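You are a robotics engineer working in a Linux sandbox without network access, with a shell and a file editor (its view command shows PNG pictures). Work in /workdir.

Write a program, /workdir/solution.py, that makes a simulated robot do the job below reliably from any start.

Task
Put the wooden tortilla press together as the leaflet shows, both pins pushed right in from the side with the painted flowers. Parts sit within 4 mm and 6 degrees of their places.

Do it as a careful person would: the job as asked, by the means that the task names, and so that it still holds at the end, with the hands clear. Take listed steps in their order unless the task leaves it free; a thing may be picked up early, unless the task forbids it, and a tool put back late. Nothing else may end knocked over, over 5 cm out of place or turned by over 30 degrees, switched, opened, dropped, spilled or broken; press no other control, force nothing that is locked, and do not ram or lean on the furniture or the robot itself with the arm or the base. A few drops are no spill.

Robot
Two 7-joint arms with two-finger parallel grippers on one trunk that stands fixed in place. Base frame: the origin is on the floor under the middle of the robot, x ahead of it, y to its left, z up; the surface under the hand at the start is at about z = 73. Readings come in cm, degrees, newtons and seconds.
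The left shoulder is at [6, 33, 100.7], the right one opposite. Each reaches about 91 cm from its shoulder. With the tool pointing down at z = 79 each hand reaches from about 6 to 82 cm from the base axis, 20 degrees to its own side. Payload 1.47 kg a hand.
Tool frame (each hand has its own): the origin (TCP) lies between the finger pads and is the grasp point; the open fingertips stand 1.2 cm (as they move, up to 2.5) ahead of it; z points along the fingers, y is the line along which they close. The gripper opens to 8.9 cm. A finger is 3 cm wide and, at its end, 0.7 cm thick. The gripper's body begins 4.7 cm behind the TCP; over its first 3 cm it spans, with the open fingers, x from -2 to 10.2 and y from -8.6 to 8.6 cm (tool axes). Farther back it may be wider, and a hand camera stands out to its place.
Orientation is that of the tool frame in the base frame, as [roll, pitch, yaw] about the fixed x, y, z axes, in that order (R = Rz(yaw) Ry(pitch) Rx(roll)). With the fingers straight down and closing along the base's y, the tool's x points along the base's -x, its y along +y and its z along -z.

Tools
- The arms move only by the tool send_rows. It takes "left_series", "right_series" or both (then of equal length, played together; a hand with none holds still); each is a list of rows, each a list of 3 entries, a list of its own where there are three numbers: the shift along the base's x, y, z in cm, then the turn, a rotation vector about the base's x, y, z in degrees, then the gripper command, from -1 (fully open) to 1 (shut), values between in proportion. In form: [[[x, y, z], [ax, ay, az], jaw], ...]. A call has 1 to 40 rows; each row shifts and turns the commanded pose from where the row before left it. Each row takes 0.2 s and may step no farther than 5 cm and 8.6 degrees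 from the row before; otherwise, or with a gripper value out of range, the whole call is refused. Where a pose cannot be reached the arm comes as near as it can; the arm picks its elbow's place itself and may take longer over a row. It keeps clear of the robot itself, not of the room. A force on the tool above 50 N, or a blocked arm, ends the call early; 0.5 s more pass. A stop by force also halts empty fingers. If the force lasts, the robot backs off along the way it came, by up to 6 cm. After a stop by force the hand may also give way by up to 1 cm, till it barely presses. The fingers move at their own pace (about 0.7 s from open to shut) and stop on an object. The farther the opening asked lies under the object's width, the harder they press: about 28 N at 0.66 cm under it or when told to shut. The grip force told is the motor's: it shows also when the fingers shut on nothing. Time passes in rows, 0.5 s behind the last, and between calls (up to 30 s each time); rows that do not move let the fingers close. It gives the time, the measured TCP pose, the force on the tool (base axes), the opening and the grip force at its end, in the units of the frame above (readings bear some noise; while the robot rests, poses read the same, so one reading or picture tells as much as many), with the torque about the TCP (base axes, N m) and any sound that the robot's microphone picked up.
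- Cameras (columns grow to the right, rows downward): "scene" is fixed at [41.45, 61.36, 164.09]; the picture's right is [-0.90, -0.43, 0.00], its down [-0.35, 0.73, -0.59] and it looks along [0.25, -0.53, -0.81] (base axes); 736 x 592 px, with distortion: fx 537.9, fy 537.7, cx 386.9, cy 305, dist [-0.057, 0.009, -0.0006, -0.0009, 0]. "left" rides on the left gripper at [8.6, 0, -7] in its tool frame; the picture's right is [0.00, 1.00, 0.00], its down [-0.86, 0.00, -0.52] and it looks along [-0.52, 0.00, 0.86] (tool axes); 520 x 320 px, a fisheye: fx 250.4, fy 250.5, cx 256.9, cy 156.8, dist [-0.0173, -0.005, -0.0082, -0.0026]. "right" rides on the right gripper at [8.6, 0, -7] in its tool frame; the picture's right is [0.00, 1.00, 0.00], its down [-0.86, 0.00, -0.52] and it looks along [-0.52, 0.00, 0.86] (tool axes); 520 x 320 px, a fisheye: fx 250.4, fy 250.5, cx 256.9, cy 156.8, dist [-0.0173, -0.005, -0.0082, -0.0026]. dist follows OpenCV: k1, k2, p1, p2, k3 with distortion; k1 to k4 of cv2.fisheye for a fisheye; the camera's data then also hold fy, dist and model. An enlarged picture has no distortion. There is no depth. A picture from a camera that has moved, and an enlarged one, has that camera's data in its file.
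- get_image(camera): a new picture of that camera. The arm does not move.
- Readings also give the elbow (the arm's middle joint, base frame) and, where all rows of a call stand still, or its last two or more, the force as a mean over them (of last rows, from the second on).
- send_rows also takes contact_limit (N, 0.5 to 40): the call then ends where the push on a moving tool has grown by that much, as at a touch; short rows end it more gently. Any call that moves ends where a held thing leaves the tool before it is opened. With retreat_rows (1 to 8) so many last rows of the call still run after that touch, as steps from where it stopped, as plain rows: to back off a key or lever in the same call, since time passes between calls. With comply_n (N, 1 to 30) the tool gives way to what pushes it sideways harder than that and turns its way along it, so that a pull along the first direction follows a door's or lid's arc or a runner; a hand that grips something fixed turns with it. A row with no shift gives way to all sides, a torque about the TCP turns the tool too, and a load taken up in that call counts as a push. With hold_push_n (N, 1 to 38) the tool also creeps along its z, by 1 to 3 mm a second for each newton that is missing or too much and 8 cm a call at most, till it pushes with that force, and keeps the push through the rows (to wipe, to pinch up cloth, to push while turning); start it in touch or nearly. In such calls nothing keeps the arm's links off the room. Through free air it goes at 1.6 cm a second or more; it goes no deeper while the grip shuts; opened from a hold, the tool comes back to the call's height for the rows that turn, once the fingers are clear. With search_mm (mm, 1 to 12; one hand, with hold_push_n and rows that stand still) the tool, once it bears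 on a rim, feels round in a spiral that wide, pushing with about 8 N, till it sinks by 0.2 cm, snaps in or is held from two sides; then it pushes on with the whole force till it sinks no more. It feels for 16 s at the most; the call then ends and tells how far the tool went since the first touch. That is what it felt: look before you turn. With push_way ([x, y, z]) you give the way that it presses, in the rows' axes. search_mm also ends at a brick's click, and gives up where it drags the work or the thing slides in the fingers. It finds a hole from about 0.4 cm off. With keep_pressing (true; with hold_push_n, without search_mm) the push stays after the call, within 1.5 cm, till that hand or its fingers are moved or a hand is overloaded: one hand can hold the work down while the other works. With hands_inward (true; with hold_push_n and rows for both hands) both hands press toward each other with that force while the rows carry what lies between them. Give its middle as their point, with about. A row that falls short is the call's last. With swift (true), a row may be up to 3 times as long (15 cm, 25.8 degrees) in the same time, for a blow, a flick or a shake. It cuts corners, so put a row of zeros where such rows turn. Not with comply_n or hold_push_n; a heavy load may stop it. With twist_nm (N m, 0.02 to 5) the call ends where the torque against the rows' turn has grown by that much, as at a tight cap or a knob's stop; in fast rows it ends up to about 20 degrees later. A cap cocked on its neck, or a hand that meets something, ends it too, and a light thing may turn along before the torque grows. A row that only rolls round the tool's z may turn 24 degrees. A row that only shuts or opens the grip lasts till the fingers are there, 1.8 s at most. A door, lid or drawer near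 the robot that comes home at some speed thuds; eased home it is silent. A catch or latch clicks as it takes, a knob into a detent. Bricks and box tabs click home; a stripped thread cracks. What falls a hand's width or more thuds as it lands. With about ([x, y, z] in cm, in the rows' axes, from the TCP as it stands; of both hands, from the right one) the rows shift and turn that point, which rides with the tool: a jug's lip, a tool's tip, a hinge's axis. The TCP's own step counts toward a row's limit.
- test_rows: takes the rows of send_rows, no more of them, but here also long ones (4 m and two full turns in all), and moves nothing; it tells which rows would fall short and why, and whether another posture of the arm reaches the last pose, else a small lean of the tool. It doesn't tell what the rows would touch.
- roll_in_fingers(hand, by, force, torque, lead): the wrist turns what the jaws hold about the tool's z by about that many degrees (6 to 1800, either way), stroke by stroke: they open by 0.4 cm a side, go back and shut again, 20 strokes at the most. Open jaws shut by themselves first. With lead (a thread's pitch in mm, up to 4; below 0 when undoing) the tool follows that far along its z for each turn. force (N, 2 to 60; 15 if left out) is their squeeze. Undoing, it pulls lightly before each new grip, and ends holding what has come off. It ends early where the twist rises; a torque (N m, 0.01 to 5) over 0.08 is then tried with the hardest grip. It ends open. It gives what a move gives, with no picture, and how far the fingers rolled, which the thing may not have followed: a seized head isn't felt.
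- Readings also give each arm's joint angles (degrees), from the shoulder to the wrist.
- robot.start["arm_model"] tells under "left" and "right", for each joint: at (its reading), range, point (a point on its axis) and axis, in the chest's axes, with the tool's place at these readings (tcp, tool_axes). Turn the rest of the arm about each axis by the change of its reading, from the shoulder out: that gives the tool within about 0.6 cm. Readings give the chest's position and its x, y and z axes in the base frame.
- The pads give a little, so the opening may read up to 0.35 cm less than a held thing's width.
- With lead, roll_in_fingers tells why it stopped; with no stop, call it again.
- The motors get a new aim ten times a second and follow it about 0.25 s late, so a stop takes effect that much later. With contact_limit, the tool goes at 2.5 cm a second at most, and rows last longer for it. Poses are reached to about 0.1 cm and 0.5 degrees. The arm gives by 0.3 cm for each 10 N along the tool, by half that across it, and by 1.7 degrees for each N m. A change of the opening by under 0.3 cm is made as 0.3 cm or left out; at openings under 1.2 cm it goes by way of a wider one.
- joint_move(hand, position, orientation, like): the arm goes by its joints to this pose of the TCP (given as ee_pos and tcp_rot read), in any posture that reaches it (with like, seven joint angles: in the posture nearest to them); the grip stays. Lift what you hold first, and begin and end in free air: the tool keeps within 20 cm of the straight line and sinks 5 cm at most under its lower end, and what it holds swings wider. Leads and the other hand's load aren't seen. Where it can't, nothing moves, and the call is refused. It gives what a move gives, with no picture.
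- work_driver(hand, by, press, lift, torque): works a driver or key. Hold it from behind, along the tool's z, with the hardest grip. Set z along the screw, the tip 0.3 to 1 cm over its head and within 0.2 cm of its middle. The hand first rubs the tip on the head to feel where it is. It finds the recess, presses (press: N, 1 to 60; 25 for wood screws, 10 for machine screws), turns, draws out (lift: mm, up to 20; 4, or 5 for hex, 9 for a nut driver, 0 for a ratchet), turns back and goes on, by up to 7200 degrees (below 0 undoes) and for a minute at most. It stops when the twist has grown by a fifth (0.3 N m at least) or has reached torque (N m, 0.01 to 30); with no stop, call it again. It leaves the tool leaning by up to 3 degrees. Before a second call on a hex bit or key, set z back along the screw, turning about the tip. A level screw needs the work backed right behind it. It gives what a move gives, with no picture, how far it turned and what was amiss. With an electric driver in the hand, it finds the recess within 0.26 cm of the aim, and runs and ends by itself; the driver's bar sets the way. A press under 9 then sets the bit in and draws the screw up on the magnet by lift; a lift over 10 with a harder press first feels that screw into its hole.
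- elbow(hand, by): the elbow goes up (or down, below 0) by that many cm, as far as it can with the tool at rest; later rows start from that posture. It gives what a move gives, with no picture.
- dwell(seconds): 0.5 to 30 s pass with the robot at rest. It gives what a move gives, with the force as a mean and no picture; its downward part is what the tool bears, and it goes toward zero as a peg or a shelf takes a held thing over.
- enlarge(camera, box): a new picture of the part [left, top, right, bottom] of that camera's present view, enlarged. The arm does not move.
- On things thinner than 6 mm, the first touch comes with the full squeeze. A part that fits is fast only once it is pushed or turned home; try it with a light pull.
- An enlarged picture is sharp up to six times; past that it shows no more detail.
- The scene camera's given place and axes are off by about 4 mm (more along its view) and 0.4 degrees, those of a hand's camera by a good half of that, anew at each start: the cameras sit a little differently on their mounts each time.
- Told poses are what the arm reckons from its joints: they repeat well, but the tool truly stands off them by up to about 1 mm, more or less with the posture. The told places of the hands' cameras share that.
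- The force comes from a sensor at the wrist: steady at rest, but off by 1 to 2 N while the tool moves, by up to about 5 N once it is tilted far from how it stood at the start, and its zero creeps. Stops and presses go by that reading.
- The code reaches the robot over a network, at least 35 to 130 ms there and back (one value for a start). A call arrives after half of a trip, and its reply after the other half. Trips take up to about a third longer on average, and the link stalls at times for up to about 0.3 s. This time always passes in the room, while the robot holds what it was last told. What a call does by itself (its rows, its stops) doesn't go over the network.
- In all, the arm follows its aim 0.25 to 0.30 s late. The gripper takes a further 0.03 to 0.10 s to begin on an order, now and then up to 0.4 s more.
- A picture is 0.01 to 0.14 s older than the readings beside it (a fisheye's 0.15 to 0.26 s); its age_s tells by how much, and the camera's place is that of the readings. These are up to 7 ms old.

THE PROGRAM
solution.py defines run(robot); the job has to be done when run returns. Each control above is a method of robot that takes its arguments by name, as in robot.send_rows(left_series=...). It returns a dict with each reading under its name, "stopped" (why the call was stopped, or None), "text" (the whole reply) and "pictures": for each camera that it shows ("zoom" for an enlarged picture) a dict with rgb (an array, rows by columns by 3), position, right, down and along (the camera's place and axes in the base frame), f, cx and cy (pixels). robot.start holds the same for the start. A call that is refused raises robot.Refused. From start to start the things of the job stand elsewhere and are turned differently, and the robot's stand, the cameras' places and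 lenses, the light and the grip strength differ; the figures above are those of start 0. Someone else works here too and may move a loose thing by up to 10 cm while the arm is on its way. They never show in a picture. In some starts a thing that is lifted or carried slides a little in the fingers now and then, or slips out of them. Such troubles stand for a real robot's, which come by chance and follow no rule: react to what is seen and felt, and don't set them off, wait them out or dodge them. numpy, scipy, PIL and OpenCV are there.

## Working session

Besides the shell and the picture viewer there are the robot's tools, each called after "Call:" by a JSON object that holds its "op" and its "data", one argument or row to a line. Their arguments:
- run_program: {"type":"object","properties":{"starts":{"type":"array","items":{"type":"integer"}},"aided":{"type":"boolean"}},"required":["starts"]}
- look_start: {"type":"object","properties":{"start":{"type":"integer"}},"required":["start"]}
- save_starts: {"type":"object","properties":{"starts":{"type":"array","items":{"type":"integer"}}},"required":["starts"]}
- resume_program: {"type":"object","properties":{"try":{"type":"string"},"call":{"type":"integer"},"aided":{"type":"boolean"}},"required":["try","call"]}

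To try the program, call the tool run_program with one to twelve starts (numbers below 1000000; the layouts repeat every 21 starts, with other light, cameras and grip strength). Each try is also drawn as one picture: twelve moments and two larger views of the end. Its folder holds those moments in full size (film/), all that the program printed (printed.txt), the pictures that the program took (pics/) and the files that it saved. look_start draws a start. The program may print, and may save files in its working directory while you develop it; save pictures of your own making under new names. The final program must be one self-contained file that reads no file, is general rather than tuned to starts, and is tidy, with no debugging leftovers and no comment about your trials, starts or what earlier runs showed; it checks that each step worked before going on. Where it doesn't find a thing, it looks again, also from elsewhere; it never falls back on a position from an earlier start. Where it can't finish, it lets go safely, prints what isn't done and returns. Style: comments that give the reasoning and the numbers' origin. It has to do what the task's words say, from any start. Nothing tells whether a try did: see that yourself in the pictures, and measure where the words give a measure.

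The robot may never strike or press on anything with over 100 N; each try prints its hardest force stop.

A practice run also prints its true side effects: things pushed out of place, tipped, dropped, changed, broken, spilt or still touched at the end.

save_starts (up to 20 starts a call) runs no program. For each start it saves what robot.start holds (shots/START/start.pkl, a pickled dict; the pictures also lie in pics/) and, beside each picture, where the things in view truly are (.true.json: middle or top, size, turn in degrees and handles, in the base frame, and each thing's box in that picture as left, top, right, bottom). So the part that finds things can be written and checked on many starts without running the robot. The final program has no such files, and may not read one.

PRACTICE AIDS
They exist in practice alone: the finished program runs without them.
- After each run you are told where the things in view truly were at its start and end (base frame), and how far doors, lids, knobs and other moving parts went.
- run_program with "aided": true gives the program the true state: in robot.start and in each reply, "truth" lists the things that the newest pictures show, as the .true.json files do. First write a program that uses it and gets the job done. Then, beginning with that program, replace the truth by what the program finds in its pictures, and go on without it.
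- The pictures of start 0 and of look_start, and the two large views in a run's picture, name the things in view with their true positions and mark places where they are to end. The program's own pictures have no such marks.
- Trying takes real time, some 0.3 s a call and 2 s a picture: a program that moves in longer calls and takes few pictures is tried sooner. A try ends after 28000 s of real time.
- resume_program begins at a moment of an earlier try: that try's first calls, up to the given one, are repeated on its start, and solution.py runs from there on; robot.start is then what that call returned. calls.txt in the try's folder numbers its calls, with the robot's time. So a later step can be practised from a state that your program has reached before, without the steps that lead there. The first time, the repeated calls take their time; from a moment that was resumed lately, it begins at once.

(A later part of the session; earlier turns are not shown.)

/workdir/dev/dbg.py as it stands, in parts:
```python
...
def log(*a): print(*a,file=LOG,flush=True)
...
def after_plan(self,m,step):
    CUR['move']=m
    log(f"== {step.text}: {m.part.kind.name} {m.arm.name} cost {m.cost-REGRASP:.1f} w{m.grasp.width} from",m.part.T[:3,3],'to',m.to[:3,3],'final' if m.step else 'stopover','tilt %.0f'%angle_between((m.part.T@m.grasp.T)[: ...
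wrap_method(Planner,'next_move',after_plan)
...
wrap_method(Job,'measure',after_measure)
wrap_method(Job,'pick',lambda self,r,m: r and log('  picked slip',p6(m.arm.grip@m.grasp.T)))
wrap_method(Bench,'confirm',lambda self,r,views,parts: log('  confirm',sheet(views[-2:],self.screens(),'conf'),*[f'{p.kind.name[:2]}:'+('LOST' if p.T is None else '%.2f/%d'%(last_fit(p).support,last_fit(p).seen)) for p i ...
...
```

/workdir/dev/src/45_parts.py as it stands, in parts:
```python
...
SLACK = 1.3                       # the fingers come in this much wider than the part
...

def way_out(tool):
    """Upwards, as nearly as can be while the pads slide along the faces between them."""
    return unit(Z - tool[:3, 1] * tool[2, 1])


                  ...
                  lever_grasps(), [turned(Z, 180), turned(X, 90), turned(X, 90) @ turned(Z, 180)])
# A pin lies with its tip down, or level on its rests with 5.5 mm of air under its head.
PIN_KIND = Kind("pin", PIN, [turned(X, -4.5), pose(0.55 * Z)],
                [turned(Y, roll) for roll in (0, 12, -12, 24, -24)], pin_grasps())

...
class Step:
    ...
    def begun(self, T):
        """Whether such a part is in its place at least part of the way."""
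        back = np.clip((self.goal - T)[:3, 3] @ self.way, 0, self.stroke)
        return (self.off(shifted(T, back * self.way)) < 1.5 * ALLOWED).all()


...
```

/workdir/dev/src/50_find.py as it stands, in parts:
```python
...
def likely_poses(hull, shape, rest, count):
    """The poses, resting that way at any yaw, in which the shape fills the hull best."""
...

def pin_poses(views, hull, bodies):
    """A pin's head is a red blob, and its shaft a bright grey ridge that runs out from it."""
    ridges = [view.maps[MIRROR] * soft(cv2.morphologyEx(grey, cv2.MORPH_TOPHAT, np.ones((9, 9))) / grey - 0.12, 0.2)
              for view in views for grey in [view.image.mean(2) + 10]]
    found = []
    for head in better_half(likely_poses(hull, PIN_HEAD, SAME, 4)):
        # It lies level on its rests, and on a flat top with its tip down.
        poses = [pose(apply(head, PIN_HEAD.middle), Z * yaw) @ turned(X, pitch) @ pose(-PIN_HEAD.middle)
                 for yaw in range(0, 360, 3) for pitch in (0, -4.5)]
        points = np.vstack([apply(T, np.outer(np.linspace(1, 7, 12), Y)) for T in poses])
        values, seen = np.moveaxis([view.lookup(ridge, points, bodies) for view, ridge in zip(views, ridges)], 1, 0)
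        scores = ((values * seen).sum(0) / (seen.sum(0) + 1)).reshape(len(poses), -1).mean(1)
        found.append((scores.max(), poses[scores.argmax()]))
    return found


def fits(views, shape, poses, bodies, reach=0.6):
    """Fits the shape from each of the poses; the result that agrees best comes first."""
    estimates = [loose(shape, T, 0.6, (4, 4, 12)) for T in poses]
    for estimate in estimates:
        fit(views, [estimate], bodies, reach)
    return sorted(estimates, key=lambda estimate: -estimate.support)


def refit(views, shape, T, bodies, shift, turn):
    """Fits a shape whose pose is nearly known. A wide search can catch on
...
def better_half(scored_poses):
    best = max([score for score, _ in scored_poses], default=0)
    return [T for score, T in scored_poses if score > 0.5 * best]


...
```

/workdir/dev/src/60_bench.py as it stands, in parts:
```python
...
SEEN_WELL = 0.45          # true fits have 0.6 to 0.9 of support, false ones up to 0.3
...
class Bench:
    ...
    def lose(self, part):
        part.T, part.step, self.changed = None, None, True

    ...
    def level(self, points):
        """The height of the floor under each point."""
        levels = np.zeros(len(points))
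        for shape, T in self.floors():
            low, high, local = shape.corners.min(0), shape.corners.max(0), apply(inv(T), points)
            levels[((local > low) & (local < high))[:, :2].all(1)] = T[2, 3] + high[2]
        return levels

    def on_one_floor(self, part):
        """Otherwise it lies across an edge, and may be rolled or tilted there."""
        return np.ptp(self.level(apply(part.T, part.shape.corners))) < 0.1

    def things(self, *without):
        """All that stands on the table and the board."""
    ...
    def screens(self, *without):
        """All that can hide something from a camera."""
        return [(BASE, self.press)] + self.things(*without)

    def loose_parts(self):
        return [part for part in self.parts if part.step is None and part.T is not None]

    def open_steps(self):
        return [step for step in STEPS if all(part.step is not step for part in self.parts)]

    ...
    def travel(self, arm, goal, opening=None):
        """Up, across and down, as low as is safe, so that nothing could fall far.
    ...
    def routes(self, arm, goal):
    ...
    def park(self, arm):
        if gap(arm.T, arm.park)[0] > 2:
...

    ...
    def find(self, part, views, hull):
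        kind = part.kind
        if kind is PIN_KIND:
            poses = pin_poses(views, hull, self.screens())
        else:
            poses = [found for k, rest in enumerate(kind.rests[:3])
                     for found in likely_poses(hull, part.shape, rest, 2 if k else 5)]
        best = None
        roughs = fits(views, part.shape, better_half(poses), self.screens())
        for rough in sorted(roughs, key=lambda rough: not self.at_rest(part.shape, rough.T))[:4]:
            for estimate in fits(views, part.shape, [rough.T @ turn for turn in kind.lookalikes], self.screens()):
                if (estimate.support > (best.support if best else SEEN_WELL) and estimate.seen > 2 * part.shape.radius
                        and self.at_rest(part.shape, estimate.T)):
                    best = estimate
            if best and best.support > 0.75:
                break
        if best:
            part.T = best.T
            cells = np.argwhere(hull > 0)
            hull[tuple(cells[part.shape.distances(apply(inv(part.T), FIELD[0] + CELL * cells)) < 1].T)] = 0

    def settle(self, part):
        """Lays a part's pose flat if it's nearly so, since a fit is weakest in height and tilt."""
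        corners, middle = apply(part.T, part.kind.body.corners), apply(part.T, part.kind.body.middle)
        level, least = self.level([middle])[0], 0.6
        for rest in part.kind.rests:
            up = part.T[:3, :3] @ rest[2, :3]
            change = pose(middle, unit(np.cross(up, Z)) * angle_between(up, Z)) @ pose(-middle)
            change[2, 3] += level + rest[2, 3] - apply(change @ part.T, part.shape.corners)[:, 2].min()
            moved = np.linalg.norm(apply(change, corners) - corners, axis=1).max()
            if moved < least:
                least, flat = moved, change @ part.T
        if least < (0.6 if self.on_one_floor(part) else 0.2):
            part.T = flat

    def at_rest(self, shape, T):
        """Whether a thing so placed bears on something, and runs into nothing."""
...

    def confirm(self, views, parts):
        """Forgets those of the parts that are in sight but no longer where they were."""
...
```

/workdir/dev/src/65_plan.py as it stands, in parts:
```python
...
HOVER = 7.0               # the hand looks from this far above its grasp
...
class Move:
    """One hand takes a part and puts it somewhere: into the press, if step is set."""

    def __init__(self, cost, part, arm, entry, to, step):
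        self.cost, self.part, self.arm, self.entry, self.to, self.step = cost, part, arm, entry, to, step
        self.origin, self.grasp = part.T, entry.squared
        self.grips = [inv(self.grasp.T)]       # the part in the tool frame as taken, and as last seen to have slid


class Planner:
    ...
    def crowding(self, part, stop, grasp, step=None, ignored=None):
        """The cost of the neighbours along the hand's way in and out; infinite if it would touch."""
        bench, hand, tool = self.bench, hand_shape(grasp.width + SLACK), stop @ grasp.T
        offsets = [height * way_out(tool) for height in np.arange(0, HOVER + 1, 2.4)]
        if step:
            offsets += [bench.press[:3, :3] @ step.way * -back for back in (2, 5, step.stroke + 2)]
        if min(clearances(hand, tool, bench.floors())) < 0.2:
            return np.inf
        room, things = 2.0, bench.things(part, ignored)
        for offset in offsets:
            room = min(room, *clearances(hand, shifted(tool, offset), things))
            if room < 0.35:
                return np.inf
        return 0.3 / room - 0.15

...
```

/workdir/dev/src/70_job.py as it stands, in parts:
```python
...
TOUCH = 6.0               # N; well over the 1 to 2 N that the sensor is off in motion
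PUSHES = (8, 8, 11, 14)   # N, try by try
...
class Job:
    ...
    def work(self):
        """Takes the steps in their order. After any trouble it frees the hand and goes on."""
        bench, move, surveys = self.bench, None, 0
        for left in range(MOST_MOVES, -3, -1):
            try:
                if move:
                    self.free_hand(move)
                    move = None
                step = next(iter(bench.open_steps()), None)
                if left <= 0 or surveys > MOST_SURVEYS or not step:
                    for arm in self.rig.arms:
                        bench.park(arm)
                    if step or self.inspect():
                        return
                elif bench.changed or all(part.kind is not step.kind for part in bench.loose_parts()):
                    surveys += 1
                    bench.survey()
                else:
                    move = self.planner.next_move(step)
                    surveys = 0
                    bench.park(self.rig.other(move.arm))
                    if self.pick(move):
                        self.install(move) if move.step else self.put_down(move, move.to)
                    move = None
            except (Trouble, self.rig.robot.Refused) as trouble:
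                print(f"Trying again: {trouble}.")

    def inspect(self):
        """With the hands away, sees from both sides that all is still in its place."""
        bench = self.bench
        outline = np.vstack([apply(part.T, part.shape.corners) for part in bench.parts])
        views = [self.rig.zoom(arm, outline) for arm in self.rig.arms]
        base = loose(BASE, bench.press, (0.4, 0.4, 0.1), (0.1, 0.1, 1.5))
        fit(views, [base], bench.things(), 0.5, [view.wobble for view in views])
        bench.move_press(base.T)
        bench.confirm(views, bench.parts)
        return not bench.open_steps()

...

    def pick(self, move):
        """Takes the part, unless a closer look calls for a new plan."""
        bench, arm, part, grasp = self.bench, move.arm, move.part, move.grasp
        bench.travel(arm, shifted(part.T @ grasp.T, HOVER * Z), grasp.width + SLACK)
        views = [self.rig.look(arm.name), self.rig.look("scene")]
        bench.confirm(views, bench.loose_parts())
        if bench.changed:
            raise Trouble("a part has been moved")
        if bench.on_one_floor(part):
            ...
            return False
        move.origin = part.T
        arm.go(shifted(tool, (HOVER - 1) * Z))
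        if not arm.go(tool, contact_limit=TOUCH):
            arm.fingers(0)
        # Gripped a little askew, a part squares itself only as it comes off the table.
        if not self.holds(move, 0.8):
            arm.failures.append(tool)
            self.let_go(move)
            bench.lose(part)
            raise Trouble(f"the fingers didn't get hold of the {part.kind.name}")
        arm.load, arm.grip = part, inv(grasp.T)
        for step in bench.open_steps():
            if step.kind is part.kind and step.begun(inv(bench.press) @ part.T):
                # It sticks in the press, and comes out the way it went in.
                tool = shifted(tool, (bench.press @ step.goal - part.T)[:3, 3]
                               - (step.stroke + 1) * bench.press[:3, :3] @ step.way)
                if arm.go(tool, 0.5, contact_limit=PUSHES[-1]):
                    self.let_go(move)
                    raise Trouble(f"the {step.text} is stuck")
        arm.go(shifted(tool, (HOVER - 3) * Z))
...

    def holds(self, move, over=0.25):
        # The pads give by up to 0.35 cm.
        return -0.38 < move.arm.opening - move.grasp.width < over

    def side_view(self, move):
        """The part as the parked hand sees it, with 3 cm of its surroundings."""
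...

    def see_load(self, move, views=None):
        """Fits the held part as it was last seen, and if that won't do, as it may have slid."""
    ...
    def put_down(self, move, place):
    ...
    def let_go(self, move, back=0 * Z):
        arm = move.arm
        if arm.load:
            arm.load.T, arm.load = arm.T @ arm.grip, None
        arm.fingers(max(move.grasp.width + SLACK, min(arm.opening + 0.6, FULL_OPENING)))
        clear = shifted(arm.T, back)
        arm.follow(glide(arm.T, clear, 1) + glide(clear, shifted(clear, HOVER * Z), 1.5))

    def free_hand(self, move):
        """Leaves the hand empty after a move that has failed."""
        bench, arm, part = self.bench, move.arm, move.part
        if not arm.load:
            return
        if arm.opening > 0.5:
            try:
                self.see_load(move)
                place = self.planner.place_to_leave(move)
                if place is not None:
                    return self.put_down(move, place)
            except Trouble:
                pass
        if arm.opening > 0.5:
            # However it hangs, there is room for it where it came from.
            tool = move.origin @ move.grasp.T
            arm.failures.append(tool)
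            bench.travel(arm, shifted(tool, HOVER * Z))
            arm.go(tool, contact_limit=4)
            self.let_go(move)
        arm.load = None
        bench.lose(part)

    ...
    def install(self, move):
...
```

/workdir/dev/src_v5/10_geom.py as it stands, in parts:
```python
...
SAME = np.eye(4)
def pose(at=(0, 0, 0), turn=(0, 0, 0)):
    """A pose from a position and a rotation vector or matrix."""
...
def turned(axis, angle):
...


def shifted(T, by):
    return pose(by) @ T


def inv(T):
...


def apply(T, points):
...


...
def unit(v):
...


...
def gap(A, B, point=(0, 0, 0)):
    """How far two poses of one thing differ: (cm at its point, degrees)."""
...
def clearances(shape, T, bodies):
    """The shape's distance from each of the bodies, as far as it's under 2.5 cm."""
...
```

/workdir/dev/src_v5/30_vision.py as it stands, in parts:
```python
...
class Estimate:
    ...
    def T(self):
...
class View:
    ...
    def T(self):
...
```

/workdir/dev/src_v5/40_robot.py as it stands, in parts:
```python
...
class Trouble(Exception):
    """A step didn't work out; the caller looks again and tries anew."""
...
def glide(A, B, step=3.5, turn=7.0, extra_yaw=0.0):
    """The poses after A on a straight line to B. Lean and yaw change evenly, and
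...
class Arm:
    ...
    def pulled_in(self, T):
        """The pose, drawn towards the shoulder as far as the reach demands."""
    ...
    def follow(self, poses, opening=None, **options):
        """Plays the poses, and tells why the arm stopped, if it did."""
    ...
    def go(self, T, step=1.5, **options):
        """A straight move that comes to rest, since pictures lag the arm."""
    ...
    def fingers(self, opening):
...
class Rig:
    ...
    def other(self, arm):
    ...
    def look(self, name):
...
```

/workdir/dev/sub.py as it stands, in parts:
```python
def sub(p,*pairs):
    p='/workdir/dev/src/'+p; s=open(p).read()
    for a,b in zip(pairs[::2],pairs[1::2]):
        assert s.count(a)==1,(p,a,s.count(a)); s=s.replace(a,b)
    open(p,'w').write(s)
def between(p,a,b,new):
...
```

```bash
cd /workdir && cp -r dev/src dev/src_v6 && cat dev/sub.py && cat > /tmp/e1.py <<'EOF'
import sys; sys.path.insert(0,'/workdir/dev')
from sub import *
S='/workdir/dev/src/'
sub(S+'45_parts.py','''def way_out(tool):
    """Upwards, as nearly as can be while the pads slide along the faces between them."""
    return unit(Z - tool[:3, 1] * tool[2, 1])
''','''def raised(tool, by):
    """The tool moved upwards, as nearly as can be while the pads slide along the faces between them."""
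    return shifted(tool, by * unit(Z - tool[:3, 1] * tool[2, 1]))
''')
sub(S+'65_plan.py','''        offsets = [height * way_out(tool) for height in np.arange(0, HOVER + 1, 2.4)]
        if step:
            offsets += [bench.press[:3, :3] @ step.way * -back for back in (2, 5, step.stroke + 2)]
''','''        way = [raised(tool, height) for height in np.arange(0, HOVER + 1, 2.4)]
        if step:
            way += [shifted(tool, bench.press[:3, :3] @ step.way * -back) for back in (2, 5, step.stroke + 2)]
''','''        for offset in offsets:
            room = min(room, *clearances(hand, shifted(tool, offset), things))
''','''        for T in way:
            room = min(room, *clearances(hand, T, things))
''','''    """One hand takes a part and puts it somewhere: into the press, if step is set."""
''','''    """One hand takes a part and puts it somewhere: into the press, if step is set.
    Entry is how the hand comes in; with no width, it only drags the part."""
''')
sub(S+'60_bench.py','''        """Lays a part's pose flat if it's nearly so, since a fit is weakest in height and tilt."""
''','''        """Lays a part's pose flat if it's nearly so, since a fit is weakest in height and tilt.
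        Tells whether it lies flat on one floor; across an edge it may be rolled or tilted."""
''','''        if least < (0.6 if self.on_one_floor(part) else 0.2):
            part.T = flat
''','''        one_floor = np.ptp(self.level(apply(part.T, part.shape.corners))) < 0.1
        if least < (0.6 if one_floor else 0.2):
            part.T = flat
        return one_floor and least < 0.6
''','''    def on_one_floor(self, part):
        """Otherwise it lies across an edge, and may be rolled or tilted there."""
        return np.ptp(self.level(apply(part.T, part.shape.corners))) < 0.1

''','')
between(S+'70_job.py','''    def pick(self, move):''','''    def holds(self, move''','''    def approach(self, move):
        """Brings the hand over the part, and tells whether a closer look bears the plan out."""
        bench, arm, part, entry = self.bench, move.arm, move.part, move.entry
        bench.park(self.rig.other(arm))
        bench.travel(arm, raised(part.T @ entry.T, HOVER), entry.width + SLACK)
        views = [self.rig.look(arm.name), self.rig.look("scene")]
        bench.confirm(views, bench.loose_parts())
        if bench.changed:
            raise Trouble("a part has been moved")
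        if bench.settle(part):
            estimate = refit(views[:1], part.shape, part.T, bench.screens(part), (0.3, 0.3, 0.08), (1, 1, 5))
        else:
            length = np.eye(3)[np.ptp(part.shape.corners, axis=0).argmax()]
            rolled = [part.T @ turned(length, roll) for roll in (0, -8, 8, -16, 16)]
            estimate = fits(views + [self.side_view(move)], part.shape, rolled, bench.screens(part), 0.4)[0]
        if estimate.support < SEEN_WELL:
            bench.lose(part)
            raise Trouble(f"the {part.kind.name} isn't where it was")
        part.T = estimate.T
        bench.settle(part)
        planned, move.origin = move.origin, part.T
        return gap(planned @ entry.T, part.T @ entry.T)[0] < 0.6

    def pick(self, move):
        bench, arm, part = self.bench, move.arm, move.part
        tool = part.T @ move.entry.T
        arm.go(raised(tool, HOVER - 1))
        if not arm.go(tool, contact_limit=TOUCH):
            arm.fingers(0)
        # Gripped askew, a part may square itself only as it comes off the table.
        if not self.holds(move, move.entry.width - move.grasp.width + 0.8):
            arm.failures.append(tool)
            self.let_go(move)
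            bench.lose(part)
            raise Trouble(f"the fingers didn't get hold of the {part.kind.name}")
        arm.load, arm.grip = part, move.grips[0]
        for step in bench.open_steps():
            if step.kind is part.kind and step.begun(inv(bench.press) @ part.T):
                # It sticks in the press, and comes out the way it went in.
                tool = shifted(tool, (bench.press @ step.goal - part.T)[:3, 3]
                               - (step.stroke + 1) * bench.press[:3, :3] @ step.way)
                if arm.go(tool, 0.5, contact_limit=PUSHES[-1]):
                    self.let_go(move)
                    raise Trouble(f"the {step.text} is stuck")
        arm.go(shifted(tool, (HOVER - 3) * Z))
        self.see_load(move)

    def drag(self, move):
        arm, tool = move.arm, move.part.T @ move.entry.T
        arm.failures.append(tool)         # if it has to be done again, then in another way
        arm.go(shifted(tool, 2 * Z), opening=0)
        if arm.go(shifted(tool, -1 * Z), 0.25, contact_limit=4):
            arm.go(shifted(arm.T, (move.to - move.part.T)[:3, 3] * [1, 1, 0]), 0.5,
                   hold_push_n=TOUCH, push_way=[0, 0, -1])
        arm.go(shifted(arm.T, HOVER * Z))
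        self.bench.lose(move.part)

''')
sub(S+'70_job.py','''                    bench.park(self.rig.other(move.arm))
                    if self.pick(move):
                        self.install(move) if move.step else self.put_down(move, move.to)
                    move = None
''','''                    self.carry_out(move)
                    move = None
''','''    def inspect(self):''','''    def carry_out(self, move):
        if not self.approach(move):
            return
        if not move.entry.width:
            return self.drag(move)
        self.pick(move)
        if move.step:
            self.install(move)
        else:
            self.put_down(move, move.to)

    def inspect(self):''','''        self.let_go(move)
        move.part.T = place
''','''        self.let_go(move)
        move.part.T = place
        if not self.bench.settle(move.part):
            self.bench.lose(move.part)
''','''glide(clear, shifted(clear, HOVER * Z), 1.5))

    def free_hand''','''glide(clear, raised(clear, HOVER), 1.5))

    def free_hand''','''            tool = move.origin @ move.grasp.T
''','''            tool = move.origin @ move.entry.T
''')
sub('/workdir/dev/dbg.py','''lambda self,r,m: r and log('  picked slip\'''','''lambda self,r,m: log('  picked slip\'''',
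''' w{m.grasp.width} from"''',''' w{m.entry.width}{'' if m.entry is m.grasp else ' ASKEW'} from"''','(m.part.T@m.grasp.T)[:3,2]','(m.part.T@m.entry.T)[:3,2]')
EOF
python3 /tmp/e1.py && grep -n "way_out\|on_one_floor" dev/src/*.py dev/*.py; cat dev/build.py; cat dev/truth.py dev/x_truth.py; ls dev dev/tmp
```

```text
def sub(p,*pairs):
    p='/workdir/dev/src/'+p; s=open(p).read()
    for a,b in zip(pairs[::2],pairs[1::2]):
        assert s.count(a)==1,(p,a,s.count(a)); s=s.replace(a,b)
    open(p,'w').write(s)
def between(p,a,b,new):
    p='/workdir/dev/src/'+p; s=open(p).read(); i=s.index(a); j=s.index(b,i) if b else len(s)
    open(p,'w').write(s[:i]+new+s[j:])
#!/usr/bin/env python3
# build.py [extra files...] : concatenates src/*.py (+ experiment files) into solution.py
import glob,sys
open('/workdir/solution.py','w').write(''.join(open(f).read() for f in sorted(glob.glob('/workdir/dev/src/*.py'))+sys.argv[1:]))
# poses from the practice aid's truth
def pose_from_truth(t,shape):
    yaw=t['yaw']; c=np.array(t['centre'],float)
    if 'post' in t['name'] and t['tilt']>45: R=turned(Z,yaw)@turned(X,90)
    else: R=turned(Z,yaw)
    return shifted(R@pose(-shape.middle),c)
def bench_from_truth(b,truth):
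    pins=sorted([t for t in truth if 'pin' in t['name']],key=lambda t:-t['centre'][1])
    c=pins[0]['centre']; b.site=b.press=pose((c[0]+11.6,c[1]+20.1,77.3),Z*-90)
    left=list(truth)
    for p in b.parts:
        n=p.kind.name.split()[0]; t=[t for t in left if n in t['name']][0]; left.remove(t)
        p.T=pose_from_truth(t,p.shape)
def _survey(self):
    b=self; spy=b.rig.robot
    truth=[t for t in spy.start['truth']]
    bench_from_truth(b,truth)
    for p in b.parts: b.settle(p)
    views=list(b.rig.wide.values())
    b.park(b.rig.left)
    for arm in b.rig.arms[::-1]:
        b.travel(arm,tool_pose((52,14*arm.side,97),20*arm.side)); views.append(b.rig.look(arm.name)); b.park(arm)
    views.append(b.rig.look('scene')); views=views[3:]
    board=[(x,y,BOARD_Z) for x in range(-34,35) for y in range(-18,15)]
    learn_white(views,apply(b.site,board),b.screens(),0.5)
    b.calibrate(views,0.5)
    for p in b.parts: b.settle(p)
Bench.survey=_survey
dev:
brief.sh
build.py
col.py
dbg.py
el.py
ev.py
g.png
g2.png
grid.py
leaf.png
leaf.py
lib.py
m0.png
m1.png
m2.png
m3.png
m4.png
mc.py
mc_make.py
meas.py
mont.py
offline.py
replay.py
show.sh
src
src_v4
src_v5
src_v6
sub.py
sumry.py
sv.py
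t1.py
t2.py
t3.py
t4.py
t5.py
t6.py
t7.py
tmp
truth.py
why.py
x_survey.py
x_truth.py

dev/tmp:
a.txt
b.txt
drops.pkl
f0.png
f17.png
f4.png
f8.png
found0.pkl
found1.pkl
found10.pkl
found11.pkl
found12.pkl
found13.pkl
found17.pkl
found2.pkl
found3.pkl
found4.pkl
found5.pkl
found6.pkl
found7.pkl
found8.pkl
found9.pkl
m19.pkl
meas0.png
meas1.png
meas10.png
meas11.png
meas12.png
meas13.png
meas14.png
meas15.png
meas16.png
meas17.png
meas18.png
meas19.png
meas2.png
meas20.png
meas21.png
meas22.png
meas3.png
meas4.png
meas5.png
meas6.png
meas7.png
meas8.png
meas9.pngTraceback (most recent call last):
  File "/tmp/e1.py", line 4, in <module>
    sub(S+'45_parts.py','''def way_out(tool):
    ~~~^^^^^^^^^^^^^^^^^^^^^^^^^^^^^^^^^^^^^^
        """Upwards, as nearly as can be while the pads slide along the faces between them."""
        ^^^^^^^^^^^^^^^^^^^^^^^^^^^^^^^^^^^^^^^^^^^^^^^^^^^^^^^^^^^^^^^^^^^^^^^^^^^^^^^^^^^^^
    ...<3 lines>...
        return shifted(tool, by * unit(Z - tool[:3, 1] * tool[2, 1]))
        ^^^^^^^^^^^^^^^^^^^^^^^^^^^^^^^^^^^^^^^^^^^^^^^^^^^^^^^^^^^^^
    ''')
    ^^^^
  File "/workdir/dev/sub.py", line 2, in sub
    p='/workdir/dev/src/'+p; s=open(p).read()
                               ~~~~^^^
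FileNotFoundError: [Errno 2] No such file or directory: '/workdir/dev/src//workdir/dev/src/45_parts.py'
```

```bash
cd /workdir && sed -i "s#^S='/workdir/dev/src/'#S=''#; s#sub('/workdir/dev/dbg.py'#sub('../dbg.py'#" /tmp/e1.py && python3 /tmp/e1.py && grep -n "way_out\|on_one_floor" dev/src/*.py dev/*.py; cat dev/offline.py dev/lib.py dev/t3.py; export OMP_NUM_THREADS=1 OPENBLAS_NUM_THREADS=1; (timeout 550 python3 dev/t7.py 0 1 2 3 4 5 6 7 8 9 > /tmp/t7a.txt 2>&1 & timeout 550 python3 dev/t7.py 10 11 12 13 14 15 16 17 18 19 > /tmp/t7b.txt 2>&1; wait); cut -c1-330 /tmp/t7a.txt /tmp/t7b.txt
```

```text
exec(open('/workdir/dev/lib.py').read())
class Fake:
    def __init__(s,start): s.start=start
def load_survey(path):
    start,log=pickle.load(open(path,'rb'))
    rig=Rig(Fake(start)); views=[]
    for n,p,st in log:
        rig.state=st; views.append(rig.view(n,p))
    return rig,views,start
def truth_of(s):
    t={}
    for f in glob.glob(f'/workdir/shots/{s}/pics/*.true.json'):
        for x in json.load(open(f))['things']: t[(x['name'],tuple(x['centre']))]=x
    return list(t.values())
def report(name,shape,e,truth):
    c=apply(e.T,shape.middle)
    t=min([t for t in truth if name in t['name'] and 'board' not in t['name']],key=lambda t:np.linalg.norm(t['centre']-c),default=None)
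    print(f"  {name:6s} sup {e.support:.2f} seen {e.seen:5.0f}",c,f"yaw {heading(e.T[:3,0]):.1f} tilt {angle_between(e.T[:3,2],Z):.1f}", *(['err',c-t['centre'],f"dyaw {wrap(2*(heading(e.T[:3,0])-t['yaw']))/2:.1f} t{t['tilt']}"] if t else []))
import glob, pickle, json, sys, time
sys.path.insert(0,'/workdir/dev')
from grid import grid
for f in sorted(glob.glob('/workdir/dev/src/*.py')): exec(compile(open(f).read(),f,'exec'))
np.set_printoptions(precision=2,suppress=True,linewidth=170)
def draw(view,bodies,hide=None,scale=1,col=(0,255,0),im=None):
    if im is None: im=cv2.resize(view.picture['rgb'][:,:,::-1],None,fx=scale,fy=scale,interpolation=cv2.INTER_CUBIC)
    for shape,T in bodies:
        if len(shape.points):
            e=Edges(view,loose(shape,T,1,1),bodies if hide is None else hide,0.05)
            if not e.count: continue
            good=((np.abs(e.misses()[0])<np.hypot(0.05*e.scale,.9)[:,None])*e.weight).max(1)>.15
            for u,g in zip(e.pixels,good): cv2.circle(im,(int((u[0]+.5)*scale),int((u[1]+.5)*scale)),1 if scale>1 else 0,col if g else (255,0,255),-1)
        else:
            for h in shape.hulls:
                for k,sx in enumerate(h.simplices):
                    for j,nb in enumerate(h.neighbors[k]):
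                        if nb>k and h.equations[k,:3]@h.equations[nb,:3]<.99:
                            a,b=h.points[np.delete(sx,j)]; u,ok=view.project(apply(T,np.linspace(a,b,40)))
                            for p in u[ok]: im[int(p[1]*scale),int(p[0]*scale)]=(255,255,0)
    return im
def tool_of(r,h): return pose(r[h+'_ee_pos'],Rotation.from_euler('xyz',r[h+'_tcp_rot'],degrees=True).as_matrix())
exec(open('/workdir/dev/offline.py').read())
FITS=[]; _fit=fit
def fit(views,targets,*a,**k): _fit(views,targets,*a,**k); FITS.extend(targets)
for d in sys.argv[1:]:
    s=int(d.split('start')[1]); FITS.clear()
    rig,V,start=load_survey(d+'/survey.pkl'); truth=truth_of(s%21)
    t0=time.time(); b=Bench(rig); b.understand(V); o=f'{s} {time.time()-t0:.0f}s base {b.site[:3,3]} {heading(b.press[:3,0]):.1f}:'
    for p in b.parts:
        n=p.kind.name.split()[0]
        if p.T is None: o+=f' LOST {n}'; continue
        e=next(e for e in FITS[::-1] if e.shape is p.shape and gap(e.T,p.T,p.shape.middle)[0]<.7)
        c=apply(p.T,p.shape.middle); t=min([t for t in truth if n in t['name']],key=lambda t:np.linalg.norm(t['centre']-c))
        k=2 if 'post' in p.kind.name else 1
        o+=f" {n[:2]} {e.support:.2f} {np.linalg.norm(c-t['centre'])*10:.1f}mm {wrap(k*(heading(p.T[:3,0])-t['yaw']))/k:.0f}/{angle_between(p.T[:3,2],Z):.0f};"
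    print(o,flush=True)
    pickle.dump((b.site,[p.T for p in b.parts]),open(f'/workdir/dev/tmp/found{s}.pkl','wb'))
{'short post': 732, 'tall post': 732, 'plate': 146, 'lever': 422, 'pin': 34} 4385
0: sh L1.9 w2 t20/20; sh>(40,5) R5.6 w2 t30/30; sh L0.3 w2 t10/10; pl>(40,2) L3.9 w3 t10/10; pl L0.8 w3 t5/5; pi L0.9 w2 t15/15; ta R1.7 w3 t10/10; ta R1.7 w3 t20/20; le R2.9 w3 t15/15; pi R1.2 w2 t5/5; 2s
1: sh>(40,5) R3.1 w2 t10/10; sh L0.4 w2 t10/10; sh R3.8 w3 t30/30; pl L0.8 w3 t5/5; pi L0.9 w2 t15/15; ta R1.7 w3 t10/10; ta R4.2 w3 t30/30; le L2.5 w3 t25/25; pi R1.2 w2 t5/5; 5s
2: sh L1.5 w2 t30/30; sh>(35,-2) R3.1 w2 t10/10; sh L0.3 w2 t10/10; pl L0.2 w3 t0/0; pi L0.9 w2 t10/10; ta R0.8 w2 t10/10; ta R2.9 w3 t20/20; le L0.7 w3 t0/0; pi L1.1 w2 t5/5; 2s
3: sh R2.4 w3 t30/30; sh R1.0 w2 t20/20; pl L0.7 w3 t0/0; pi R1.3 w2 t0/12; ta R0.1 w2 t10/10; ta R0.3 w2 t10/10; le R0.5 w3 t0/0; pi R1.6 w2 t0/0; 0s
4: sh R1.5 w2 t20/20; sh R1.3 w3 t10/10; pl L0.6 w3 t5/5; pi R1.4 w2 t0/0; ta R0.1 w2 t10/10; ta R0.3 w2 t10/10; le R0.6 w3 t0/0; pi R1.7 w2 t0/0; 1s
5: sh R2.2 w2 t30/30; sh R1.5 w2 t20/20; pl L0.7 w3 t0/0; pi R1.3 w2 t0/12; ta R0.3 w2 t10/10; ta R0.9 w2 t20/20; le R0.4 w3 t0/0; pi R1.6 w2 t0/0; 0s
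6: sh L1.5 w2 t20/20; sh R1.2 w2 t20/20; pl L0.2 w3 t0/0; pi R1.3 w2 t0/12; ta R0.1 w2 t10/10; ta R1.5 w2 t20/20; le R0.5 w3 t0/0; pi R1.6 w2 t0/0; 0s
7: sh R2.1 w3 t20/20; sh R0.9 w2 t20/20; pl L0.2 w3 t0/0; pi R1.3 w2 t0/12; ta R0.6 w2 t10/10; ta R2.1 w3 t20/20; le R1.1 w3 t0/0; pi R1.6 w2 t0/0; 0s
8: sh R2.1 w3 t20/20; sh>(33,12) R14.1 w3 t30/30; sh>(35,24) R7.3 w3 t40/50; sh L0.3 w2 t10/10; pl L0.2 w3 t0/0; pi R1.4 w2 t0/12; ta R0.1 w2 t10/10; ta R1.9 w2 t20/20; le R0.5 w3 t0/0; pi R1.8 w2 t0/0; 6s
9: sh R1.3 w2 t20/20; sh R0.4 w2 t10/10; pl L0.6 w3 t5/5; pi R1.4 w2 t0/0; ta R0.7 w2 t20/20; ta R1.4 w3 t10/10; le R0.5 w3 t0/0; pi R1.7 w2 t0/0; 0s
{'short post': 732, 'tall post': 732, 'plate': 146, 'lever': 422, 'pin': 34} 4385
10: sh R2.3 w2 t30/30; sh R1.5 w3 t10/10; pl L0.2 w3 t0/0; pi R1.3 w2 t0/12; ta R0.1 w2 t10/10; ta R0.3 w2 t10/10; le R1.0 w3 t0/0; pi R1.6 w2 t0/0; 0s
11: sh L1.5 w2 t30/30; sh R1.2 w2 t10/10; pl L0.2 w3 t0/0; pi R1.7 w2 t0/12; ta R0.1 w2 t10/10; ta R0.3 w2 t10/10; le R0.9 w3 t0/0; pi R1.2 w2 t0/0; 1s
12: sh>(35,5) R2.6 w2 t0/0; sh L0.1 w2 t10/10; sh R2.3 w3 t20/20; pl L0.2 w3 t0/0; pi L0.9 w2 t10/10; ta R0.1 w2 t10/10; ta R1.7 w2 t30/30; le L1.0 w3 t5/5; pi R1.3 w2 t0/0; 3s
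13: sh R1.3 w2 t20/20; sh R0.4 w2 t10/10; pl L0.6 w3 t5/5; pi R1.4 w2 t0/0; ta R0.1 w2 t10/10; ta R1.1 w2 t20/20; le R0.9 w3 t0/0; pi R1.7 w2 t0/0; 0s
14: sh L1.5 w2 t30/30; sh R0.9 w2 t20/20; pl L0.2 w3 t0/0; pi R1.3 w2 t0/12; ta R0.2 w2 t0/0; ta R1.9 w3 t10/10; le R0.5 w3 t0/0; pi R1.6 w2 t0/0; 0s
15: sh R0.7 w2 t20/20; sh R0.3 w2 t10/10; pl L1.2 w3 t15/15; pi R1.7 w2 t0/0; ta R0.4 w2 t10/10; ta R2.2 w3 t20/20; le R0.5 w3 t0/0; pi R1.7 w2 t0/0; 0s
16: sh R3.5 w3 t40/40; sh R2.6 w3 t20/20; pl L1.5 w3 t15/15; pi L1.2 w2 t10/10; ta R1.2 w2 t20/20; ta R0.3 w2 t10/10; le R2.4 w3 t20/20; pi R1.6 w2 t5/5; 4s
17: sh R2.4 w3 t30/30; sh R1.3 w2 t10/10; pl L0.2 w3 t0/0; pi R1.3 w2 t0/12; ta R0.1 w2 t10/10; ta R1.3 w3 t10/10; le R0.9 w3 t0/0; pi R1.6 w2 t0/0; 0s
18: sh R0.7 w2 t20/20; sh R1.7 w3 t20/20; pl L1.2 w3 t15/15; pi R1.7 w2 t0/0; ta R0.1 w2 t10/10; ta R1.2 w2 t10/10; le R1.3 w3 t0/0; pi R1.7 w2 t0/0; 1s
19: sh R2.1 w3 t20/20; sh R1.0 w2 t20/20; pl L0.2 w3 t0/0; pi R1.3 w2 t0/12; ta R0.7 w2 t20/20; ta R1.3 w3 t10/10; le R0.6 w3 t0/0; pi R1.6 w2 t0/0; 0s
```

```bash
cd /workdir && cat > /tmp/e2.py <<'EOF'
import sys; sys.path.insert(0,'/workdir/dev')
from sub import *
sub('50_find.py','''def pin_poses(views, hull, bodies):''','''def pin_poses(views, hull, bodies, pitches):''',
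'''        # It lies level on its rests, and on a flat top with its tip down.
''','','for pitch in (0, -4.5)]','for pitch in pitches]',
'''def fits(views, shape''','''def rough_poses(views, hull, kind, bodies, leaning):
    """Where such a part may be: at rest in one of its ways or, after a fall, leaning on something."""
    if kind is PIN_KIND:
        return better_half(pin_poses(views, hull, bodies, range(-45, 46, 5) if leaning else (0, -PIN_DIP)))
    leans = [turned(axis, angle) for axis in (X, Y) for angle in (-38, -26, -16, -8, 8, 16, 26, 38)]
    return better_half([found for lean in (leans if leaning else [SAME]) for k, rest in enumerate(kind.rests[:3])
                        for found in likely_poses(hull, kind.shape, lean @ rest, 2 if k else 5)])


def fits(views, shape''',
'''    best = max([score for score, _ in scored_poses], default=0)
    return [T for score, T in scored_poses if score > 0.5 * best]
''','''    ranked = sorted(scored_poses, key=lambda scored: -scored[0])[:12]
    return [T for score, T in ranked if score > 0.5 * ranked[0][0]]
''')
sub('45_parts.py','[turned(X, -4.5), pose(0.55 * Z)]','[turned(X, -PIN_DIP), pose(0.55 * Z)]',
'''# A pin lies with its tip down, or level on its rests with 5.5 mm of air under its head.
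''','''# A pin lies with its tip down, or level on its rests with 5.5 mm of air under its head.
PIN_DIP = 4.5
''')
between('60_bench.py','''        kind = part.kind
        if kind is PIN_KIND:
            poses = pin_poses''','''        if best:
            part.T = best.T''','''        kind, best = part.kind, None
        for leaning in (False, True):
            if best and best.support > 0.6:
                break
            roughs = fits(views, part.shape, rough_poses(views, hull, kind, self.screens(), leaning), self.screens())
            for rough in sorted(roughs, key=lambda rough: not self.at_rest(part.shape, rough.T))[:4]:
                for estimate in fits(views, part.shape, [rough.T @ turn for turn in kind.lookalikes], self.screens()):
                    if (estimate.support > (best.support if best else SEEN_WELL)
                            and estimate.seen > 2 * part.shape.radius and self.at_rest(part.shape, estimate.T)):
                        best = estimate
                if best and best.support > 0.75:
                    break
''')
EOF
python3 /tmp/e2.py && cat > dev/x_drop.py <<'EOF'

# ======================= DEV ONLY: deliberate drops =======================
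_travel=Bench.travel; DROP={}
P_DROP=dict(short=0.35,tall=0.5,plate=0.5,lever=0.6,pin=0.5)
def travel(self,arm,goal,opening=None):
    if not DROP: DROP['rng']=np.random.default_rng(int(abs(self.rig.robot.start['left_ee_pos'][0])*1000)+SEED); DROP['done']=set()
    rng=DROP['rng']; part=arm.load
    if part and id(part) not in DROP['done']:
        DROP['done'].add(id(part))
        if rng.random()<P_DROP[part.kind.name.split()[0]]:
            poses=next(self.routes(arm,goal),None)
            if poses:
                k=rng.integers(len(poses)//4,len(poses)); T=arm.pulled_in(shifted(poses[k],rng.uniform(-1,1,3)*[5,5,0]+2*Z))
                try: _travel(self,arm,T)
                except Trouble: pass
                arm.fingers(min(arm.opening+1.5,8)); arm.follow([arm.T]*4); arm.fingers(0)
                log('== DELIBERATE DROP',part.kind.name,arm.T[:3,3])
    return _travel(self,arm,goal,opening)
Bench.travel=travel
SEED=0
EOF
export OMP_NUM_THREADS=1 OPENBLAS_NUM_THREADS=1; timeout 500 python3 dev/t3.py runs/007_start1 runs/007_start8 runs/006_start* 2>&1 | cut -c1-260; python3 dev/build.py dev/dbg.py
```

```text
1 25s base [70.74  4.76 77.39] -90.1: sh 0.87 1.5mm -1/0; sh 0.87 1.4mm 1/0; pl 0.83 1.3mm 0/0; pi 0.85 1.5mm 1/0; ta 0.94 1.2mm -1/0; ta 0.88 1.0mm 0/0; le 0.78 1.7mm 0/178; pi 0.83 1.8mm 2/0;
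Traceback (most recent call last):
  File "/workdir/dev/t3.py", line 6, in <module>
    rig,V,start=load_survey(d+'/survey.pkl'); truth=truth_of(s%21)
                ~~~~~~~~~~~^^^^^^^^^^^^^^^^^
  File "<string>", line 5, in load_survey
FileNotFoundError: [Errno 2] No such file or directory: 'runs/007_start8/survey.pkl'
```

Call:
{"op": "run_program", "data": {
  "starts": [7,11,19],
  "aided": true
}}

```text
start 7: the program ran to its end; ended at 613 s after 418 calls; force stops 0; side effects: none; picture: runs/021_start7/film.png
truly, at the start (base frame, cm): short post middle [67.7, -20.2, 77.6], turned -90.0 degrees; short post middle [62.7, -27.3, 77.6], turned -161.0 degrees; tall post middle [78.1, -28.9, 79.0], turned 0.0 degrees; tall post middle [78.3, -9.8, 79.0], turned -48.0 degrees; wooden press plate middle [64.3, 33.9, 76.3], turned -92.0 degrees; wooden press lever middle [31.5, -6.6, 74.3], turned -68.0 degrees; press pin middle [54.1, -20.3, 75.6], turned -90.0 degrees; press pin middle [54.1, -27.3, 75.6], turned -90.0 degrees; wooden press base middle [65.7, -0.2, 75.6], turned -90.0 degrees; press board middle [63.7, -0.2, 74.3], turned -90.0 degrees
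truly, at the end (base frame, cm): short post middle [63.2, 11.1, 78.5], turned 90.0 degrees; short post middle [68.2, 11.1, 78.5], turned -90.0 degrees; tall post middle [68.3, -11.5, 79.9], turned 90.0 degrees; tall post middle [63.2, -11.5, 79.9], turned -90.0 degrees; wooden press plate middle [65.8, 2.1, 79.7], turned -90.0 degrees; wooden press lever middle [65.8, 1.9, 83.4], turned -89.0 degrees; press pin middle [65.1, 11.0, 80.6], turned -89.0 degrees; press pin middle [65.2, -11.5, 83.3], turned -90.0 degrees; coconut bar middle [39.0, 69.1, 73.9], turned -175.0 degrees; milk fudge middle [53.0, 70.1, 73.9], turned 176.0 degrees
truly, parts that move: pink gift box right inner wall turns from 90 (shut) to 0 (open) degrees: 0 at the start, 0 to 0 on the way, 0 at the end; pink gift box right wall top turns from 90 (shut) to 0 (open) degrees: 0 at the start, 0 to 0 on the way, 0 at the end; pink gift box right lid wing turns from 90 (shut) to 0 (open) degrees: 0 at the start, 0 to 0 on the way, 0 at the end; pink gift box right back ear turns from 90 (shut) to 0 (open) degrees: 0 at the start, 0 to 0 on the way, 0 at the end
Trying again: the left arm stopped on its way: stopped in row 6 (left hand): the held thing left the tool; the commanded pose is now the measured one.
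Trying again: the plate has slipped out.
The press is together.

start 11: the program ran to its end; ended at 446 s after 318 calls; force stops 0; side effects: none; picture: runs/021_start11/film.png
truly, at the start (base frame, cm): short post middle [77.4, 3.7, 77.6], turned 15.0 degrees; short post middle [66.9, -34.1, 77.6], turned -165.0 degrees; tall post middle [75.6, -30.2, 79.0], turned -38.0 degrees; tall post middle [72.2, -22.5, 79.0], turned 148.0 degrees; wooden press plate middle [67.0, 28.1, 76.3], turned 76.0 degrees; wooden press lever middle [51.1, -2.6, 75.2], turned -90.0 degrees; press pin middle [54.1, -20.3, 75.6], turned -90.0 degrees; press pin middle [54.1, -27.3, 75.6], turned -90.0 degrees; wooden press base middle [65.7, -0.2, 75.6], turned -90.0 degrees; press board middle [63.7, -0.2, 74.3], turned -90.0 degrees
truly, at the end (base frame, cm): short post middle [68.2, 11.1, 78.5], turned -90.0 degrees; short post middle [63.2, 11.1, 78.5], turned -90.0 degrees; tall post middle [68.3, -11.5, 79.9], turned 90.0 degrees; tall post middle [63.2, -11.5, 79.9], turned -90.0 degrees; wooden press plate middle [65.8, 2.1, 79.7], turned -90.0 degrees; wooden press lever middle [65.8, 2.0, 83.4], turned -89.0 degrees; press pin middle [65.2, -11.5, 83.3], turned -90.0 degrees; press pin middle [65.2, 11.0, 80.6], turned -90.0 degrees; coconut bar middle [39.0, 69.1, 73.9], turned -175.0 degrees; milk fudge middle [53.0, 70.1, 73.9], turned 176.0 degrees; pink gift box right inner wall middle [42.0, 76.8, 73.1], turned to 0.0 degrees (shut 90.0, open 0.0); pink gift box right wall top middle [42.0, 79.6, 73.1], turned to 0.0 degrees (shut 90.0, open 0.0)
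truly, parts that move: pink gift box right inner wall turns from 90 (shut) to 0 (open) degrees: 0 at the start, 0 to 0 on the way, 0 at the end; pink gift box right wall top turns from 90 (shut) to 0 (open) degrees: 0 at the start, 0 to 0 on the way, 0 at the end
The press is together.

start 19: the program ran to its end; ended at 745 s after 497 calls; force stops 0; side effects: none; picture: runs/021_start19/film.png
truly, at the start (base frame, cm): short post middle [70.4, -21.9, 77.6], turned -125.0 degrees; short post middle [69.6, -34.9, 77.6], turned 149.0 degrees; tall post middle [79.3, -26.2, 79.0], turned -138.0 degrees; tall post middle [75.2, -20.2, 79.0], turned -90.0 degrees; wooden press plate middle [61.9, 29.4, 76.3], turned 86.0 degrees; wooden press lever middle [46.3, -2.4, 75.2], turned -62.0 degrees; press pin middle [54.1, -20.3, 75.6], turned -90.0 degrees; press pin middle [54.1, -27.3, 75.6], turned -90.0 degrees; wooden press base middle [65.7, -0.2, 75.6], turned -90.0 degrees; press board middle [63.7, -0.2, 74.3], turned -90.0 degrees
truly, at the end (base frame, cm): short post middle [63.2, 11.1, 78.5], turned -90.0 degrees; short post middle [68.2, 11.1, 78.5], turned 90.0 degrees; tall post middle [68.3, -11.5, 79.9], turned -90.0 degrees; tall post middle [63.1, -11.5, 79.9], turned -90.0 degrees; wooden press plate middle [65.8, 2.1, 79.7], turned -90.0 degrees; wooden press lever middle [65.8, 2.0, 83.4], turned -89.0 degrees; press pin middle [65.1, 11.1, 80.6], turned -90.0 degrees; press pin middle [65.1, -11.4, 83.4], turned -90.0 degrees; coconut bar middle [39.0, 69.1, 73.9], turned -175.0 degrees; milk fudge middle [53.0, 70.1, 73.9], turned 176.0 degrees
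truly, parts that move: pink gift box right inner wall turns from 90 (shut) to 0 (open) degrees: 0 at the start, 0 to 0 on the way, 0 at the end; pink gift box right wall top turns from 90 (shut) to 0 (open) degrees: 0 at the start, 0 to 0 on the way, 0 at the end; pink gift box right lid wing turns from 90 (shut) to 0 (open) degrees: 0 at the start, 0 to 0 on the way, 0 at the end
Trying again: the plate has slipped out.
Trying again: the left arm stopped on its way: stopped in row 4 (left hand): the held thing left the tool; the commanded pose is now the measured one.
Trying again: the fingers didn't get hold of the lever.
The press is together.
```

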